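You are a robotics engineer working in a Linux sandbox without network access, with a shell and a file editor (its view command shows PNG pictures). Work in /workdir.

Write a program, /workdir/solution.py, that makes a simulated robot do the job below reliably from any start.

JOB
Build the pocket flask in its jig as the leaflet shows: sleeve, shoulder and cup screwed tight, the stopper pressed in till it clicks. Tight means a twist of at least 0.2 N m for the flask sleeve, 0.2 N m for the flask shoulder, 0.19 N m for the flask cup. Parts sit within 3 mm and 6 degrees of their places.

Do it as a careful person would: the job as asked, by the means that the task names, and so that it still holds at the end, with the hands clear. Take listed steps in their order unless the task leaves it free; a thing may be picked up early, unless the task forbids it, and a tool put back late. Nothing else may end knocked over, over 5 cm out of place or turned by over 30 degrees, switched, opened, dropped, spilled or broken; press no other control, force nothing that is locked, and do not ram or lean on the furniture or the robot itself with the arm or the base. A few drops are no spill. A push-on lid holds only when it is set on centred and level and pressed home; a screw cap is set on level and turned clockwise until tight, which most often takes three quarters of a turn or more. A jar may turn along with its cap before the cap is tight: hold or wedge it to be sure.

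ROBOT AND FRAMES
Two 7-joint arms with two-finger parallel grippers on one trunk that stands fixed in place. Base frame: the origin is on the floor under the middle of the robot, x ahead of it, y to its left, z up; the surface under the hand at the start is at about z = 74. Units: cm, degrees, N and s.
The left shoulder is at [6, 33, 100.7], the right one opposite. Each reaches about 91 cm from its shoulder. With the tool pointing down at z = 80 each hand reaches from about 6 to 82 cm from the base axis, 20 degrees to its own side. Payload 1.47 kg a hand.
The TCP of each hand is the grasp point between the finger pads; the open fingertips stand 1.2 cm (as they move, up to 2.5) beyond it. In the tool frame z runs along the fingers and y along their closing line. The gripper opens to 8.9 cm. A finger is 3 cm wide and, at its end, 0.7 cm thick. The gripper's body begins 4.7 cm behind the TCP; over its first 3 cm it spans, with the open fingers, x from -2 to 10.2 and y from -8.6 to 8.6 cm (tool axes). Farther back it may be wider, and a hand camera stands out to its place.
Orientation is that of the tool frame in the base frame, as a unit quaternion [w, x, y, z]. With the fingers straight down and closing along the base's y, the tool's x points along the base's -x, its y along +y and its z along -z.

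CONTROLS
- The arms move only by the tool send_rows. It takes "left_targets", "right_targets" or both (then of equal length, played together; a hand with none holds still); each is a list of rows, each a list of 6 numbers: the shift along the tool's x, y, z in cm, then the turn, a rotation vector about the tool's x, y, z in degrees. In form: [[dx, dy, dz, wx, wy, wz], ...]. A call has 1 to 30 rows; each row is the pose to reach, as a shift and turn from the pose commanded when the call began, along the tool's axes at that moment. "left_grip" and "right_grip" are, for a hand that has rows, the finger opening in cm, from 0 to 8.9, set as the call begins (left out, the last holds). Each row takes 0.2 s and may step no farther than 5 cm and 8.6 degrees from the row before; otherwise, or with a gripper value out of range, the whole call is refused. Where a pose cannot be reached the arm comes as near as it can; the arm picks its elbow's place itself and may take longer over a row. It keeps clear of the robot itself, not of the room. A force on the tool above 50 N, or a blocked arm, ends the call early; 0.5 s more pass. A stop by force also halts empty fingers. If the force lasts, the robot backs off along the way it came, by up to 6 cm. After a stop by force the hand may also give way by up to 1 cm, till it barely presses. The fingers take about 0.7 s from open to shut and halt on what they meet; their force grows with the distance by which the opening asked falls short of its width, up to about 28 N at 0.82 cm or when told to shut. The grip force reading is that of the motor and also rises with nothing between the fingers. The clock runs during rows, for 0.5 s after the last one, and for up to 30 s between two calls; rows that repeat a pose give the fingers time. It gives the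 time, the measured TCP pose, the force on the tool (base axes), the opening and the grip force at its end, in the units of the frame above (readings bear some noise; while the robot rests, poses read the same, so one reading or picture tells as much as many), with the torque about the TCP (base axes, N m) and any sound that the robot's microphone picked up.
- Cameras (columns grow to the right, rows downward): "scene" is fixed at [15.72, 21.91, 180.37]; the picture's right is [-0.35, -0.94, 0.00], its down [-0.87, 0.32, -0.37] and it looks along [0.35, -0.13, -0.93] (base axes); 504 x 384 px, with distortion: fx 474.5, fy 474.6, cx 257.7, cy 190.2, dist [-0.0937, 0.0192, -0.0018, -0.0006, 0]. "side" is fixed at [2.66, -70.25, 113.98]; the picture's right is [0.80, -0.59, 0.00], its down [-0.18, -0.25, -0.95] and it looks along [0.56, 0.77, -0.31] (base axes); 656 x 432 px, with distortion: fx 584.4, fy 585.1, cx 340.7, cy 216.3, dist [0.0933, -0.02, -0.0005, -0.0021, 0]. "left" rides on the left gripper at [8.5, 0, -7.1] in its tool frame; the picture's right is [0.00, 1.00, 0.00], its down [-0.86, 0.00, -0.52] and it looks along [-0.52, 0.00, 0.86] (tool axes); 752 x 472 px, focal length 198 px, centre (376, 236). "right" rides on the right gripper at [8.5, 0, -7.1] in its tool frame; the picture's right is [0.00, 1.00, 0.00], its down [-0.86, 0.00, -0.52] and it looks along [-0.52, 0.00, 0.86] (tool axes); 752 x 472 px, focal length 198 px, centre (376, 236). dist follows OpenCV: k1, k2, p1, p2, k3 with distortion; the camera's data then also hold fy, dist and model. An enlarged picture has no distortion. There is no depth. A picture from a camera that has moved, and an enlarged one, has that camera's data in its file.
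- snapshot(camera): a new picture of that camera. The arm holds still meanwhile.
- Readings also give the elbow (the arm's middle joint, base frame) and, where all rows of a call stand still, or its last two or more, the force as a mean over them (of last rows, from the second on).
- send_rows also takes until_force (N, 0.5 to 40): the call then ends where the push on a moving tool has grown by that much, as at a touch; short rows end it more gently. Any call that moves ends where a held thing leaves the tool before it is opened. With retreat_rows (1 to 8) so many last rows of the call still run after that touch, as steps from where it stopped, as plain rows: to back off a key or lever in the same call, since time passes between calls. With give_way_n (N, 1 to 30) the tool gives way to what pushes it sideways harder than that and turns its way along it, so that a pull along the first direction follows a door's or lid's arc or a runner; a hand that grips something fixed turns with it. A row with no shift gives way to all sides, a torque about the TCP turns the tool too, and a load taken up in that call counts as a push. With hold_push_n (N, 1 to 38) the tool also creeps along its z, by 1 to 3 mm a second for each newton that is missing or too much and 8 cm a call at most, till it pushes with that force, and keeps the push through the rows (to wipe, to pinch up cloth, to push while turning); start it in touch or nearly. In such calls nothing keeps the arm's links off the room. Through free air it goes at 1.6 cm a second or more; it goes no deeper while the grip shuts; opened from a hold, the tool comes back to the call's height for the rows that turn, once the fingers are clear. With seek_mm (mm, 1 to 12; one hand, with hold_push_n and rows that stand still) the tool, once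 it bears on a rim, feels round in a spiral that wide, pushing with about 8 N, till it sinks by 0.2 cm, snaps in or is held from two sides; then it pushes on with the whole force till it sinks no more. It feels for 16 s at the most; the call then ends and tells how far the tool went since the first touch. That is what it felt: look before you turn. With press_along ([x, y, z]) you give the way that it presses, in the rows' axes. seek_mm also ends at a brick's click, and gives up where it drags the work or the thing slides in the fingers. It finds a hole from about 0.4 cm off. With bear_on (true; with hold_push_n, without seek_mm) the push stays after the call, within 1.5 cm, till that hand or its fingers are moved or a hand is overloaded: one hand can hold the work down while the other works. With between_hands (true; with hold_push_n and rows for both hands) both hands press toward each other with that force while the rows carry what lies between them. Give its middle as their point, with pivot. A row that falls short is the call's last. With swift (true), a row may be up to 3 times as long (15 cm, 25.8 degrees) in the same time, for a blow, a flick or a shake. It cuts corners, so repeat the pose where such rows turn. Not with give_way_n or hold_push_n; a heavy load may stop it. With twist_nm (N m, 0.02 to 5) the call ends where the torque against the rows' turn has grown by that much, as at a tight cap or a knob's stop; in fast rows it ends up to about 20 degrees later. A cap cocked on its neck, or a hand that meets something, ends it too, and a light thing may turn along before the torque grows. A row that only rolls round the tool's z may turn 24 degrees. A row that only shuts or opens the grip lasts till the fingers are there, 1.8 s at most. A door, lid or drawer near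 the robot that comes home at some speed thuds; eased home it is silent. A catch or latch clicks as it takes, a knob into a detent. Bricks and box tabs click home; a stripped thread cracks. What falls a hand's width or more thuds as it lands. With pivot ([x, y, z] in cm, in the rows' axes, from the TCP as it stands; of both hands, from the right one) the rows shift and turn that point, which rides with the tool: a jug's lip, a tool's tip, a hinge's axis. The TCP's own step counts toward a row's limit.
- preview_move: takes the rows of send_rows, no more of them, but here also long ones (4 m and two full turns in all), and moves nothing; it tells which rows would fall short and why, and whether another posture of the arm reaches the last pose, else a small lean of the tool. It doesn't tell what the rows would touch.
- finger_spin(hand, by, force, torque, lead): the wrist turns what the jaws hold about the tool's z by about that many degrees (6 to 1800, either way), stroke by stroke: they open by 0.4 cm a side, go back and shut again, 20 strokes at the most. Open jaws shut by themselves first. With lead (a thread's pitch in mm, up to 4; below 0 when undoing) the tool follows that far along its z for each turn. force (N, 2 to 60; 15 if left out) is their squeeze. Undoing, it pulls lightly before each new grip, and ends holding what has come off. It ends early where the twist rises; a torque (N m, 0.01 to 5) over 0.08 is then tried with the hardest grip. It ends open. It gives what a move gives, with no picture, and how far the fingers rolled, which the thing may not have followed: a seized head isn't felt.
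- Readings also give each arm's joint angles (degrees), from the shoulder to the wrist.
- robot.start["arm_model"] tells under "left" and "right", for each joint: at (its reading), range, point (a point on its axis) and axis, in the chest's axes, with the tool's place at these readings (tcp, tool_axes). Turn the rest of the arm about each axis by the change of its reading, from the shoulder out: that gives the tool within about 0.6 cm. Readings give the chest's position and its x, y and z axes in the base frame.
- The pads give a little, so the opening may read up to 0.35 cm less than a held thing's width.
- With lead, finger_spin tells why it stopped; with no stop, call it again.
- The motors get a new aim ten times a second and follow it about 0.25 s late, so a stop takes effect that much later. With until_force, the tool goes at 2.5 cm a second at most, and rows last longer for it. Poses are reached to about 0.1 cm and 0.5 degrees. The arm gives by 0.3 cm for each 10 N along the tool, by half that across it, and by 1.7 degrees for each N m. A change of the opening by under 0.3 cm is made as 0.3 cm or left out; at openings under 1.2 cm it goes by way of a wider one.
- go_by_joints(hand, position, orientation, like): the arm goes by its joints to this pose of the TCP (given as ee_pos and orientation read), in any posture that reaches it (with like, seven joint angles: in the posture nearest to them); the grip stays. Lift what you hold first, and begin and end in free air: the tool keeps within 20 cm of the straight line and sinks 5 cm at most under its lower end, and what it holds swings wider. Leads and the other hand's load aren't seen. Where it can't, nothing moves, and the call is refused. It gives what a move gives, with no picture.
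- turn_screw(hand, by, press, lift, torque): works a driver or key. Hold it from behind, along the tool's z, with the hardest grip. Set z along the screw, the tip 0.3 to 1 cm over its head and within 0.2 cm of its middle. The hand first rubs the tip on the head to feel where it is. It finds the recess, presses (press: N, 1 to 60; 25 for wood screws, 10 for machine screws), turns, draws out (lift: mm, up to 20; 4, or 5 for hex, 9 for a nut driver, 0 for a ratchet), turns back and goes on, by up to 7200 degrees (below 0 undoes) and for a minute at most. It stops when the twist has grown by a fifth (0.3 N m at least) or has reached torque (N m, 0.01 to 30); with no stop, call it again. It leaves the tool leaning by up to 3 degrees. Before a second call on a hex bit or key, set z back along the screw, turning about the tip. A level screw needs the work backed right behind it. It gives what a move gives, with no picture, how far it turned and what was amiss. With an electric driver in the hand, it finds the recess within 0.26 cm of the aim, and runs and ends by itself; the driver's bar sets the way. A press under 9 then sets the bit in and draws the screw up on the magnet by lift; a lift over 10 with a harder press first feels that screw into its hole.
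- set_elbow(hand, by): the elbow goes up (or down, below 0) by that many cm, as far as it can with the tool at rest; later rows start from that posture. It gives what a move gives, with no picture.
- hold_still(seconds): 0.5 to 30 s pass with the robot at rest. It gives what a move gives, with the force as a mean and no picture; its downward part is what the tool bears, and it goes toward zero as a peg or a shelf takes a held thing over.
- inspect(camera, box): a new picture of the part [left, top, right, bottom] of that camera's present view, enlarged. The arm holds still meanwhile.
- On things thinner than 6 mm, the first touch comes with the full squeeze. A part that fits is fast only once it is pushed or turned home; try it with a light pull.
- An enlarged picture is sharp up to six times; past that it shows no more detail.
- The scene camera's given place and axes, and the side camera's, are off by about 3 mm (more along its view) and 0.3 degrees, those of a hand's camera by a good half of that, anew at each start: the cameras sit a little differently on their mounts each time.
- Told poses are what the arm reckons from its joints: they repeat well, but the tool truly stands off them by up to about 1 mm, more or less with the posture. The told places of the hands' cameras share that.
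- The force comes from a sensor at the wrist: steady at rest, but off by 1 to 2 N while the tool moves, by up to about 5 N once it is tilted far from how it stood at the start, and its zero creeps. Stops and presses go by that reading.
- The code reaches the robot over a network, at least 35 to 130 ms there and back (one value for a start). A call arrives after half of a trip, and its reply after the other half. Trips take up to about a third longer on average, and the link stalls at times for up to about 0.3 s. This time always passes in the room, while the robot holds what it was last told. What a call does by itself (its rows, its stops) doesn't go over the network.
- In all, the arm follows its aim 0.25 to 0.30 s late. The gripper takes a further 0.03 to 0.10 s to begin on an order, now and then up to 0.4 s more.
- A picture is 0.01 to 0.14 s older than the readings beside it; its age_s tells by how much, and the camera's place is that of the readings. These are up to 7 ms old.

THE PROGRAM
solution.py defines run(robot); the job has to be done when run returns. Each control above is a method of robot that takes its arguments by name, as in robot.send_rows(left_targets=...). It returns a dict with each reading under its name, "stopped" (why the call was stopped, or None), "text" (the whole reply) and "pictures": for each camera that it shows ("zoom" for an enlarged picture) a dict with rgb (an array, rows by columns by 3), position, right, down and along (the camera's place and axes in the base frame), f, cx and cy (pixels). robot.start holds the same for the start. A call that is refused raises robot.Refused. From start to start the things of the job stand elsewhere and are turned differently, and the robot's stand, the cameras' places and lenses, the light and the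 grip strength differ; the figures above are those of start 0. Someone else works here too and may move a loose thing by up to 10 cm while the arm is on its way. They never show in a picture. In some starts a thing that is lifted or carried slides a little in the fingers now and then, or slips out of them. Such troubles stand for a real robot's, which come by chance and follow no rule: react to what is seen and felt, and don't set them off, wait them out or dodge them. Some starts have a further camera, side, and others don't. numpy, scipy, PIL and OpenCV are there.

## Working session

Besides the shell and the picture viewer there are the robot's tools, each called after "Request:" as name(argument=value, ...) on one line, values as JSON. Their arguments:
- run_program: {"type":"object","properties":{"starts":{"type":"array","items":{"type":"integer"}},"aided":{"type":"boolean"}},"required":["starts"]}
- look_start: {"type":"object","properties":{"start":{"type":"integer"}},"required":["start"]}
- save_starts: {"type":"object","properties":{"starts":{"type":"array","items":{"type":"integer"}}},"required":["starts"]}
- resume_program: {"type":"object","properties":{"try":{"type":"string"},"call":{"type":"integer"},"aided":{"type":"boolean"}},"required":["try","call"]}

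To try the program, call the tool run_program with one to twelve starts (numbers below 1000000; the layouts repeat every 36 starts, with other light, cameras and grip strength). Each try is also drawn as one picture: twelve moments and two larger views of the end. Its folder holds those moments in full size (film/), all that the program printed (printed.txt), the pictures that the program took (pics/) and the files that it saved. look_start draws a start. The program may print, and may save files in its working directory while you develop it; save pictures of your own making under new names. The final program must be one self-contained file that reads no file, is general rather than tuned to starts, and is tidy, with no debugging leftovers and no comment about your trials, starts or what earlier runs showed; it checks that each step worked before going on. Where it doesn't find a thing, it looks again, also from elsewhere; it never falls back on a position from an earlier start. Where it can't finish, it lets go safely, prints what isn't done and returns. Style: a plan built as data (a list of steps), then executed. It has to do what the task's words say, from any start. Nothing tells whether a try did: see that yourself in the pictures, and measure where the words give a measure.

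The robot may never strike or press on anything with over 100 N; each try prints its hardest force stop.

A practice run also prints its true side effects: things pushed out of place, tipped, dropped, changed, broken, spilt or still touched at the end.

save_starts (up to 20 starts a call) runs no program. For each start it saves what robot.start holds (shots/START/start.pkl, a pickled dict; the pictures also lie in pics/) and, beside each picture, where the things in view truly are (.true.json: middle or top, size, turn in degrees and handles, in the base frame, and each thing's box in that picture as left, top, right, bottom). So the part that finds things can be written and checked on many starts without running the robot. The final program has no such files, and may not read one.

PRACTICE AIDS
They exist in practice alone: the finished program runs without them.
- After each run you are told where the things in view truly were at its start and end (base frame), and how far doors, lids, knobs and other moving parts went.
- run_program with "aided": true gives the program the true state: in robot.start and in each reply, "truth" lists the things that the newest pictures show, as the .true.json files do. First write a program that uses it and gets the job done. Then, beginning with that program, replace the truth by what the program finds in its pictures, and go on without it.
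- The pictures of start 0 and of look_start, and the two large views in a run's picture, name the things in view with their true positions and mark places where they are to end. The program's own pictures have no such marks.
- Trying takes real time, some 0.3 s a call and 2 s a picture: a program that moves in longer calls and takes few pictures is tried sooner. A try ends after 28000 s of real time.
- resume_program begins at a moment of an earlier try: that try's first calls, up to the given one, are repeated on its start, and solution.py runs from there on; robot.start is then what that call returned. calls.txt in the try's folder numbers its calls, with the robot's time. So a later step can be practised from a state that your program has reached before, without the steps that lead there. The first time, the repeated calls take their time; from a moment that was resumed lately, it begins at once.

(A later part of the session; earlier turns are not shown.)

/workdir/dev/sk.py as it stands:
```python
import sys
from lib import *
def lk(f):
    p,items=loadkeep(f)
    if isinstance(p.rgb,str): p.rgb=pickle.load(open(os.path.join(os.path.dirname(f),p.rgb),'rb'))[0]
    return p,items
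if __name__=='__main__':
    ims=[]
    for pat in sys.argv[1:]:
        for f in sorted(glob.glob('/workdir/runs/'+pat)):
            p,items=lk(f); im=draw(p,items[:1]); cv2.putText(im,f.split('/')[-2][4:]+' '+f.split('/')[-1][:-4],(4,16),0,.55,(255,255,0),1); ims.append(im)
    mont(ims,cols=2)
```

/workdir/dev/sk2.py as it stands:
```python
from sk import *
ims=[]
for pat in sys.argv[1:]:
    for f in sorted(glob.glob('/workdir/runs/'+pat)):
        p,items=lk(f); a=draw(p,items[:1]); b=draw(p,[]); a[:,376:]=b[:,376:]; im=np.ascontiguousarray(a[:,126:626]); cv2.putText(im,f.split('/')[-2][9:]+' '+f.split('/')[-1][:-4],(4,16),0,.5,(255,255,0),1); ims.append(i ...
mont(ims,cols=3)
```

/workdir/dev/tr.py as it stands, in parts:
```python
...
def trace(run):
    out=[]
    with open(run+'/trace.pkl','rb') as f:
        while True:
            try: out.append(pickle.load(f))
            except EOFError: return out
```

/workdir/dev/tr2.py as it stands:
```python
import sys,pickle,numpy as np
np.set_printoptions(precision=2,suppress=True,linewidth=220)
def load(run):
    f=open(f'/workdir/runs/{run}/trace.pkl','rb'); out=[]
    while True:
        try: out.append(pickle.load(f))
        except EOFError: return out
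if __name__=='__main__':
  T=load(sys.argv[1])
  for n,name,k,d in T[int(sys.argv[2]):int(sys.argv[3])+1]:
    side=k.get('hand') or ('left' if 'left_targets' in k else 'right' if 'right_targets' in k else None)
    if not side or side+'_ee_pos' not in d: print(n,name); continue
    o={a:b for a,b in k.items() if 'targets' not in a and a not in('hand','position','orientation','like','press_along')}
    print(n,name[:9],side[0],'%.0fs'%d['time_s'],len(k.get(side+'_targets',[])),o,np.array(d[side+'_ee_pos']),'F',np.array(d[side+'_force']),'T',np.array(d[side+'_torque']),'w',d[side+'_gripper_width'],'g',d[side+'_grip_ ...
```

View /workdir/m.png

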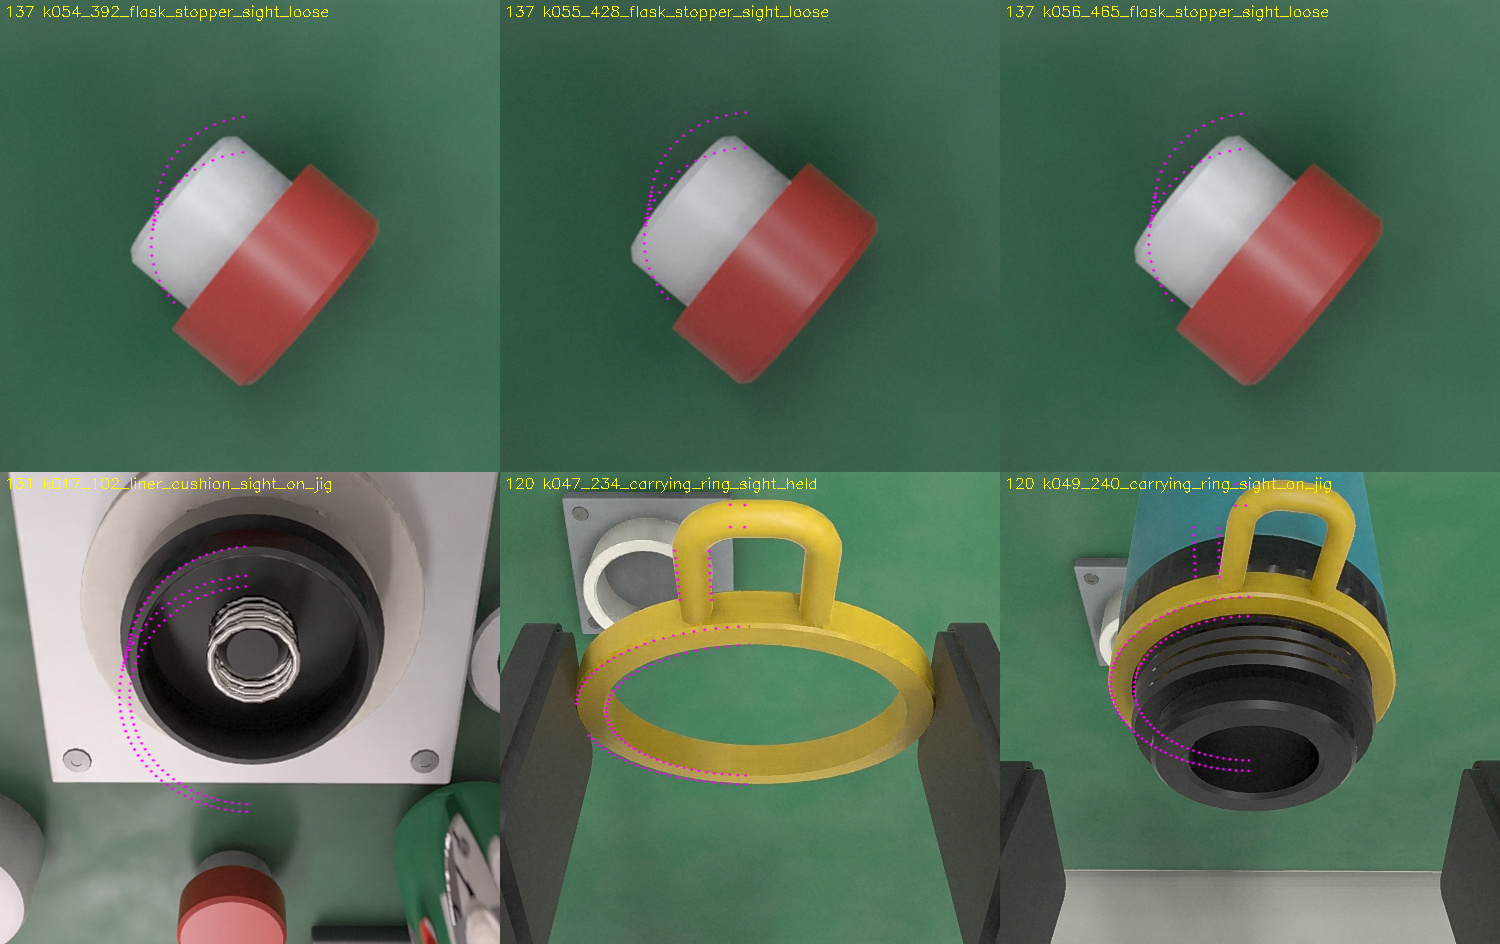

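```bash
cd /workdir/dev && cat > sl.py <<'EOF'
from tr2 import *
import glob,os
for f in sorted(glob.glob('/workdir/runs/*/trace.pkl')):
    run=f.split('/')[-2]
    try: T=load(run)
    except Exception as e: continue
    for i,(n,name,k,d) in enumerate(T):
        if d.get('stopped') and 'left the tool' in d['stopped']:
            side='left' if 'left hand' in d['stopped'] else 'right'
            j=i-1
            while j>0 and side+'_grip' not in T[j][2]: j-=1
            g=T[j][3]
            print(run,n,d['stopped'][:20],'grip at',np.array(g[side+'_ee_pos']).round(1),'w',g[side+'_gripper_width'],'dt %.1f'%(d['time_s']-g['time_s']),'now',np.array(d[side+'_ee_pos']).round(1),d.get('heard'),'calls',i-j)
EOF
python3 sl.py; python3 tr2.py 023_start119 58 135 | cut -c1-170
```

```text
014_start10 82 stopped in row 4 (le grip at [58.3 45.1 76.6] w 5.16 dt 1.2 now [58.3 45.2 79.6] None calls 1
014_start4 51 stopped in row 4 (le grip at [49.6  7.2 80.7] w 6.68 dt 5.0 now [49.6  7.1 77.3] None calls 4
016_start10 155 stopped in row 5 (le grip at [68.  17.3 83.6] w 4.52 dt 1.8 now [68.  17.3 86.8] None calls 1
019_start73 335 stopped in row 3 (le grip at [66.7  5.1 93.9] w 2.93 dt 1.3 now [66.7  5.1 96.1] None calls 1
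019_start74 560 stopped in row 3 (ri grip at [66.5 -6.  93.6] w 3.72 dt 0.9 now [66.5 -6.  95.8] None calls 1
019_start74 575 stopped in row 1 (ri grip at [66.3 -6.1 98.5] w 5.28 dt 5.8 now [66.3 -6.1 93.9] None calls 4
019_start84 179 stopped in row 5 (ri grip at [ 47.  -10.   83.6] w 4.54 dt 3.1 now [48.8 -2.5 91.5] None calls 2
019_start84 318 stopped in row 1 (le grip at [51.6  3.9 93.6] w 3.78 dt 2.0 now [51.6  3.9 96.7] None calls 2
022_start16 85 stopped in row 6 (le grip at [66.4  9.  93.4] w 3.67 dt 1.5 now [66.2  8.7 94.1] None calls 1
022_start16 124 stopped in row 3 (le grip at [66.5  9.  93.4] w 3.67 dt 0.9 now [66.4  9.1 94.1] None calls 1
022_start16 163 stopped in row 8 (le grip at [66.4  9.  93.4] w 3.67 dt 2.1 now [67.2  9.  94.2] None calls 1
023_start109 242 stopped in row 5 (ri grip at [75.1 -1.9 77.9] w 5.59 dt 1.8 now [75.1 -2.  80.4] None calls 1
023_start119 63 stopped in row 5 (ri grip at [52.5 -4.6 77.3] w 5.75 dt 3.3 now [52.6 -3.7 91.4] None calls 2
023_start131 98 stopped in row 7 (le grip at [70.   9.4 77.7] w 0.75 dt 3.6 now [66.2  4.9 92.8] thud calls 2
023_start137 165 stopped in row 5 (le grip at [56.5 14.7 77.5] w 4.56 dt 5.1 now [56.3 14.5 90.7] None calls 3
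023_start137 348 stopped in row 13 (r grip at [ 54.6 -31.4  78.1] w 3.15 dt 5.1 now [ 62.1 -10.6  99.8] thud calls 2
58 inspect
59 send_rows r 174s 3 {} [52.53 -4.73 80.19] F [-0.3  0.8  0. ] T [-0.12 -0.04 -0.01] w 7.4 g 0.1  
60 send_rows r 177s 9 {'until_force': 4} [52.51 -4.69 77.24] F [-0.3  0.2  0.1] T [-0.03 -0.05  0.  ] w 7.4 g 0.0  
61 send_rows r 178s 4 {'right_grip': 4.859999999999999} [52.52 -4.64 77.28] F [-0.5  0.6  0.4] T [-0.1  -0.07  0.  ] w 5.75 g 22.3  
62 send_rows r 180s 5 {} [52.54 -4.7  80.28] F [-0.4  0.6 -0.5] T [-0.09 -0.06  0.  ] w 5.75 g 22.8  
63 send_rows r 182s 10 {} [52.55 -3.69 91.45] F [-0.1  0.5 -0.1] T [-0.09 -0.03  0.  ] w 4.88 g 0.0 stopped in row 5 (right hand): the held thing left the tool; 
64 send_rows r 189s 30 {} [ 46.22 -27.95 102.99] F [-0.4  0.6  0.1] T [-0.09 -0.07 -0.01] w 4.88 g 0.0  
65 send_rows r 190s 3 {} [ 45.98 -28.96 102.99] F [-0.1  0.3  0.1] T [-0.03 -0.02 -0.01] w 4.88 g 0.0  
66 send_rows l 196s 28 {'left_grip': 8.9} [ 51.59   4.03 102.97] F [0.  0.5 0. ] T [-0.08  0.03 -0.01] w 8.88 g 0.1  
67 send_rows l 204s 7 {'until_force': 5} [51.62  4.01 85.37] F [0.2 0.3 0.1] T [-0.05  0.03  0.  ] w 8.88 g 0.1  
68 inspect
69 send_rows l 217s 27 {'left_grip': 8.9} [51.58  4.05 88.45] F [ 0.4  0.1 -0.2] T [-0.01  0.07 -0.01] w 8.88 g 0.0  
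70 send_rows l 220s 3 {'until_force': 5} [51.58  4.07 85.44] F [ 0.2  0.  -0.3] T [-0.01  0.04 -0.01] w 8.88 g 0.1  
71 inspect
72 send_rows l 232s 30 {'left_grip': 8.9} [ 45.6   23.28 101.01] F [ 0.  -0.1 -0.1] T [-0.01  0.   -0.01] w 8.88 g 0.0  
73 send_rows l 235s 9 {'left_grip': 8.9} [ 45.08  24.89 101.04] F [-0.3  0.3  0.1] T [-0.05 -0.03 -0.04] w 8.88 g 0.1  
74 snapshot
75 send_rows l 237s 7 {'left_grip': 8.9} [ 57.02  24.98 101.07] F [ 0.   0.1 -0.3] T [-0.01  0.01 -0.01] w 8.88 g 0.0  
76 snapshot
77 send_rows l 239s 7 {'left_grip': 8.9} [ 68.96  24.96 101.05] F [0.6 0.2 0.2] T [-0.05  0.09  0.03] w 8.88 g 0.1  
78 snapshot
79 send_rows l 242s 9 {'left_grip': 8.9} [ 63.78   4.95 101.06] F [0.  0.2 0.1] T [-0.04  0.    0.  ] w 8.88 g 0.0  
80 snapshot
81 send_rows l 244s 6 {'left_grip': 8.9} [ 56.93   0.97 101.04] F [ 0.5  0.2 -0.2] T [-0.03  0.04  0.02] w 8.88 g 0.1  
82 snapshot
83 send_rows l 246s 7 {'left_grip': 8.9} [ 45.03   1.06 101.06] F [0.4 0.1 0.1] T [-0.02  0.05  0.02] w 8.88 g 0.0  
84 snapshot
85 send_rows l 253s 30 {} [ 46.04  37.04 103.04] F [ 0.5 -0.1  0.5] T [0.   0.07 0.  ] w 8.88 g 0.2  
86 send_rows r 260s 30 {'right_grip': 8.9} [ 45.01 -22.98 103.01] F [-0.5  0.1 -0.1] T [-0.01 -0.07  0.02] w 8.88 g 0.0  
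87 go_by_joi r 262s 0 {} [ 44.99 -22.98 103.  ] F [-0.3  0.1 -0.3] T [-0.01 -0.05  0.01] w 8.88 g 0.1  
88 send_rows r 263s 5 {'right_grip': 8.9} [ 44.98 -23.01 103.03] F [-0.7  0.1 -0.1] T [ 0.   -0.08  0.05] w 8.88 g 0.1  
89 send_rows r 265s 3 {'until_force': 5} [ 45.01 -23.04 101.02] F [-0.7  0.1  0.2] T [ 0.02 -0.1   0.08] w 8.88 g 0.0  
90 snapshot
91 send_rows r 267s 7 {'right_grip': 8.9} [ 56.98 -23.03 100.95] F [-0.9  0.   0.2] T [ 0.02 -0.11  0.09] w 8.88 g 0.0  
92 snapshot
93 send_rows r 270s 7 {'right_grip': 8.9} [ 68.64 -23.15 101.  ] F [-0.6  0.3 -0.2] T [-0.04 -0.09  0.07] w 8.88 g 0.1  
94 snapshot
95 send_rows r 272s 9 {'right_grip': 8.9} [ 62.07  -2.88 101.  ] F [-0.7 -0.1 -0.1] T [ 0.02 -0.1   0.08] w 8.88 g 0.0  
96 snapshot
97 send_rows r 274s 6 {'right_grip': 8.9} [ 56.67   2.68 101.07] F [-0.8  0.2  0.2] T [ 0.02 -0.08  0.07] w 8.88 g 0.0  
98 snapshot
99 send_rows r 276s 7 {'right_grip': 8.9} [ 45.04   3.03 101.06] F [-0.5  0.   0. ] T [ 0.02 -0.05  0.05] w 8.88 g 0.1  
100 snapshot
101 go_by_joi r 292s 0 {} [ 45.06   3.01 101.08] F [-0.5 -0.4 -0.2] T [ 0.04 -0.07  0.06] w 8.88 g 0.1  
102 send_rows r 299s 30 {} [ 45.97 -28.97 102.95] F [-0.5 -0.1  0.1] T [ 0.01 -0.09 -0.02] w 8.88 g 0.1  
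103 send_rows r 300s 3 {} [ 45.98 -28.98 102.95] F [-0.4 -0.2  0. ] T [ 0.02 -0.05 -0.02] w 8.88 g 0.1  
104 send_rows l 303s 12 {'left_grip': 8.9} [ 52.57  30.7  103.05] F [0.4 0.  0.1] T [-0.01  0.07 -0.01] w 8.88 g 0.1  
105 send_rows l 312s 8 {'until_force': 5} [52.52 30.79 83.96] F [0.2 0.1 0.1] T [-0.02  0.02  0.  ] w 8.88 g 0.1  
106 inspect
107 send_rows l 316s 16 {} [ 45.99  37.   102.96] F [0.5 0.1 0.2] T [-0.03  0.08  0.  ] w 8.88 g 0.0  
108 send_rows r 323s 30 {'right_grip': 8.9} [ 64.57 -10.58 102.96] F [-0.7  0.1 -0.1] T [-0.04 -0.09 -0.01] w 8.88 g 0.0  
109 send_rows r 328s 5 {'until_force': 5} [ 64.57 -10.59  93.54] F [-0.5  0.   0. ] T [-0.01 -0.07  0.  ] w 8.88 g 0.1  
110 inspect
111 send_rows r 331s 8 {'right_grip': 7.359999999999999} [48.21 -5.2  93.53] F [-0.4  0.1 -0.3] T [-0.02 -0.06 -0.01] w 7.4 g 0.0  
112 send_rows r 336s 6 {'until_force': 5} [48.22 -5.23 81.72] F [-0.3  0.2  0. ] T [-0.03 -0.04 -0.01] w 7.4 g 0.1  
113 inspect
114 send_rows r 338s 3 {} [48.12 -5.45 80.23] F [-0.7  0.1  0. ] T [-0.02 -0.1  -0.02] w 7.4 g 0.1  
115 send_rows r 340s 9 {'until_force': 4} [48.21 -5.44 77.29] F [-0.7  0.1 -0.2] T [-0.02 -0.09 -0.02] w 7.4 g 0.0  
116 send_rows r 342s 4 {'right_grip': 4.859999999999999} [48.22 -5.44 77.31] F [-0.6  0.   0.3] T [-0.03 -0.09 -0.02] w 5.8 g 22.7  
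117 send_rows r 344s 5 {} [48.24 -5.43 80.25] F [-0.5 -0.1 -0.8] T [ 0.02 -0.06 -0.01] w 5.8 g 23.0  
118 send_rows r 346s 10 {} [51.57  9.48 89.99] F [-0.5 -0.1 -0.5] T [ 0.   -0.08 -0.01] w 5.8 g 23.1  
119 send_rows r 351s 5 {'until_force': 5} [51.51  9.47 80.98] F [-0.4  0.  -0.5] T [ 0.   -0.05 -0.01] w 5.8 g 22.0  
120 inspect
121 inspect
122 send_rows r 354s 7 {} [51.67  3.99 80.68] F [-2.6 -2.   7.7] T [-0.07 -0.06  0.02] w 5.55 g 26.3  
123 send_rows r 356s 14 {'until_force': 3} [51.66  4.   80.69] F [-1.   0.3  0.5] T [-0.05 -0.08 -0.01] w 5.55 g 26.9 stopped in row 3 (right hand): the force on the tool
124 send_rows r 357s 14 {'until_force': 9} [51.65  3.98 80.68] F [-0.1  0.3  0.3] T [-0.04 -0.09  0.  ] w 5.55 g 27.1 stopped in row 4 (right hand): the force on the tool
125 send_rows r 374s 5 {'hold_push_n': 8, 'seek_mm': 3} [51.62  3.93 80.63] F [-1.9  5.5  5.8] T [ 0.13 -0.15  0.04] w 5.53 g 26.2  
126 go_by_joi r 375s 0 {} [51.6   3.91 80.63] F [0.  0.5 0.5] T [-0.03 -0.12  0.04] w 5.53 g 26.8  
127 send_rows r 376s 3 {} [51.62  3.9  81.28] F [-0.4  0.1 -1. ] T [-0.02 -0.07 -0.03] w 5.53 g 26.0  
128 send_rows r 378s 5 {} [51.62  9.61 81.43] F [-1.  -0.6  2.7] T [-0.1  -0.04 -0.02] w 5.53 g 26.8  
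129 send_rows r 379s 3 {'until_force': 5} [51.61  9.72 81.33] F [-1.   1.4  4.4] T [-0.03 -0.02 -0.03] w 5.53 g 25.9  
130 inspect
131 send_rows r 384s 18 {} [ 61.27 -36.3   91.53] F [-0.6  0.  -0.7] T [ 0.   -0.09 -0.02] w 5.53 g 26.5  
132 send_rows r 389s 5 {'until_force': 5} [ 61.49 -35.87  81.3 ] F [-0.8  0.1 -0.6] T [-0.02 -0.11  0.  ] w 5.53 g 26.7  
133 inspect
134 send_rows r 391s 3 {} [ 61.54 -35.98  80.54] F [-0.8  0.2 -0.5] T [-0.04 -0.11  0.  ] w 5.53 g 26.6  
135 send_rows r 393s 21 {'until_force': 3.0} [ 61.57 -36.    79.16] F [-0.9  0.4  0.4] T [-0.06 -0.09 -0.01] w 5.53 g 26.6 stopped in row 9 (right hand): the force on the
```

```bash
cd /workdir/dev && sed -n 1,62p ../runs/023_start119/log.txt | cut -c1-260 | sed -n '8,62p'; python3 sk2.py '023_start119/k01[2-9]*' '023_start119/k02[0-3]*'
```

```text
    fit k005_051_jig_calibrate moved [-0.111 -0.085  0.312] tilt 0.0 yaw 0.1 match 1.00
    fit k006_054_jig_calibrate moved [0.033 0.156 0.306] tilt 0.0 yaw -0.0 match 0.93
 [54 150s] way flask foot right [ 0.608  0.    90.    90.   ] [51.528  4.011 75.2  ]
    fit k007_058_flask_foot_sight_loose moved [0.027 0.001 0.   ] tilt 0.0 yaw 0.0 match 0.89
 [61 178s] grip 5.75 22.3 [-0.33  0.46  0.46]
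 [63 182s] TROUBLE flask foot stopped in row 5 (right hand): the held thing left the tool; the commanded pose is now the measured one
    fit k008_068_flask_foot_sight_on_jig moved [0.017 0.152 0.122] tilt 2.7 yaw -0.0 match 0.17
 [68 204s] check [-0.272  0.239 -0.03 ] 2.7 0.17
    fit k009_071_flask_foot_sight_on_jig moved [-0.028 -0.197  0.163] tilt 2.4 yaw 0.0 match 0.17
 [71 220s] check [-0.597  0.013  2.318] 47.0 0.29
SURVEY [51.528  4.011] wall 53.8 rack -49.0 leaflet 18.7
    ring[40.   5.4 74.6] seal[34.  15.4 74.4] liner[ 64.6 -10.6  80.2] cushi[41.4 23.2 75.1] sleev[47.  34.6 76.9][-0.8  0.6  0. ] beake[ 31.6 -17.6  75.3] cup[ 41.  -22.8  76. ] stopp[ 58.8 -28.   75.3] shoul[39. -9. 76.] sprin[65.8  7.8 74.8] ring[ 57.6 -19.
    fit k010_106_sleeves_end_sight_sleeve moved [ 0.038  0.256 -0.155] tilt 1.1 yaw -35.0 match 0.77
 [106 312s] end 0.1 0.77 0.57
    fit k011_110_glass_liner_sight_loose moved [0.02  0.027 0.   ] tilt 0.0 yaw 0.0 match 0.67
 [110 328s] way flask foot right [ 0.572  0.    90.    90.   ] [51.528  4.011 75.2  ]
    fit k012_113_flask_foot_sight_loose moved [-0.006  0.04   0.   ] tilt 0.0 yaw 0.0 match 0.90
 [116 342s] grip 5.8 22.7 [-0.72  0.01  0.1 ]
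    fit k013_120_flask_foot_sight_held moved [-0.007  0.037 -0.11 ] tilt 0.0 yaw 0.1 match 0.43
    fit k014_120_flask_foot_sight_held moved [ 0.022 -0.061  0.062] tilt 0.3 yaw 0.1 match 0.86
    fit k015_120_foots_hexagon_sight_held moved [ 0.005 -0.015  0.021] tilt 0.0 yaw 14.7 match 0.93
    fit k016_121_jig_sight_mark moved [-0.008  0.019  0.   ] tilt 0.0 yaw -0.0 match 0.95
 [123 356s] put [0.114 0.003 3.163] [-1.   0.3  0.5]
 [124 357s] firm [ 0.109 -0.013  3.153] [-0.1  0.3  0.3]
 [126 375s] seek [ 0.063 -0.053  3.103] [0.  0.5 0.5] None
    fit k017_130_flask_foot_sight_held moved [-0.043  0.002  0.   ] tilt 0.0 yaw 14.9 match 0.31
    fit k018_130_flask_foot_sight_held moved [ 0.002  0.068 -0.007] tilt 1.0 yaw 14.9 match 0.44
 [130 379s] TROUBLE flask foot it does not show between the fingers
    fit k019_133_flask_foot_sight_held moved [-0.048 -0.013 -0.033] tilt 0.0 yaw 64.9 match 0.33
    fit k020_133_flask_foot_sight_held moved [-0.038  0.031 -0.081] tilt 0.3 yaw 64.9 match 0.49
    fit k021_141_flask_foot_sight_on_jig moved [0.146 0.032 0.104] tilt 2.8 yaw -0.0 match 0.11
 [141 417s] check [ 0.199  1.297 -0.012] 36.5 0.22
    fit k022_144_flask_foot_sight_on_jig moved [-0.002 -0.054  0.072] tilt 1.6 yaw 0.0 match 0.17
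 [144 432s] check [-0.276 -0.218 -0.078] 1.6 0.17
SURVEY [51.528  4.011] wall 53.8 rack -49.2 leaflet 18.9
    ring[40.   5.4 74.6] seal[34.  15.4 74.4] liner[ 64.6 -10.6  80.2] cushi[41.4 23.2 75.1] sleev[47.  34.6 76.9][-0.8  0.6  0. ] beake[ 31.4 -17.8  75.3] stopp[ 58.8 -28.   75.3] cup[ 41.  -22.8  76. ] foot[ 61.6 -36.6  75.6] shoul[39. -9. 76.] sprin[65.8  7
    fit k023_181_sleeves_end_sight_sleeve moved [ 0.035  0.255 -0.165] tilt 1.1 yaw -35.0 match 0.75
 [181 526s] end 0.1 0.75 0.57
    fit k024_185_glass_liner_sight_loose moved [0.025 0.039 0.   ] tilt 0.0 yaw 0.0 match 0.65
 [185 542s] way flask foot right [  0.858   0.    220.    220.   ] [51.528  4.011 75.2  ]
    fit k025_188_flask_foot_sight_loose moved [0.001 0.028 0.   ] tilt 0.0 yaw 0.0 match 0.94
 [191 559s] grip 5.8 22.9 [-0.93  0.1   0.12]
    fit k026_195_flask_foot_sight_held moved [-0.03   0.001 -0.047] tilt 0.0 yaw -0.1 match 0.84
    fit k027_195_foots_hexagon_sight_held moved [0.054 0.029 0.108] tilt 0.0 yaw -6.8 match 1.00
    fit k028_196_jig_sight_mark moved [-0.021 -0.024  0.   ] tilt 0.0 yaw -0.0 match 0.89
 [198 574s] put [0.072 0.049 1.883] [-1.   0.1 -1. ]
 [199 576s] firm [0.097 0.082 1.183] [-1.96 -0.09  4.43]
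    fit k029_202_flask_foot_sight_on_jig moved [-0.03  -0.058 -0.056] tilt 0.2 yaw 0.0 match 0.90
 [202 580s] check [ 0.07   0.099 -0.056] 0.2 0.9
 [203 580s] TRUTH after flask foot [51.5, 4.0, 76.8] -90.0 tilt 0 [75.2, 78.4]
 [203 580s] way foot spring left [ 0.702  0.    30.    30.   ] [51.528  4.011 76.8  ]
    fit k030_207_foot_spring_sight_loose moved [-0.052  0.014  0.   ] tilt 0.0 yaw 0.0 match 0.93
 [210 604s] grip 2.08 24.2 [0.47 0.3  0.94]
    fit k031_214_foot_spring_sight_held moved [-0.038 -0.001  0.043] tilt 0.0 yaw 0.0 match 0.72
    fit k032_215_flask_foot_sight_mark moved [-0.008  0.012  0.   ] tilt 0.0 yaw 0.0 match 0.93
```

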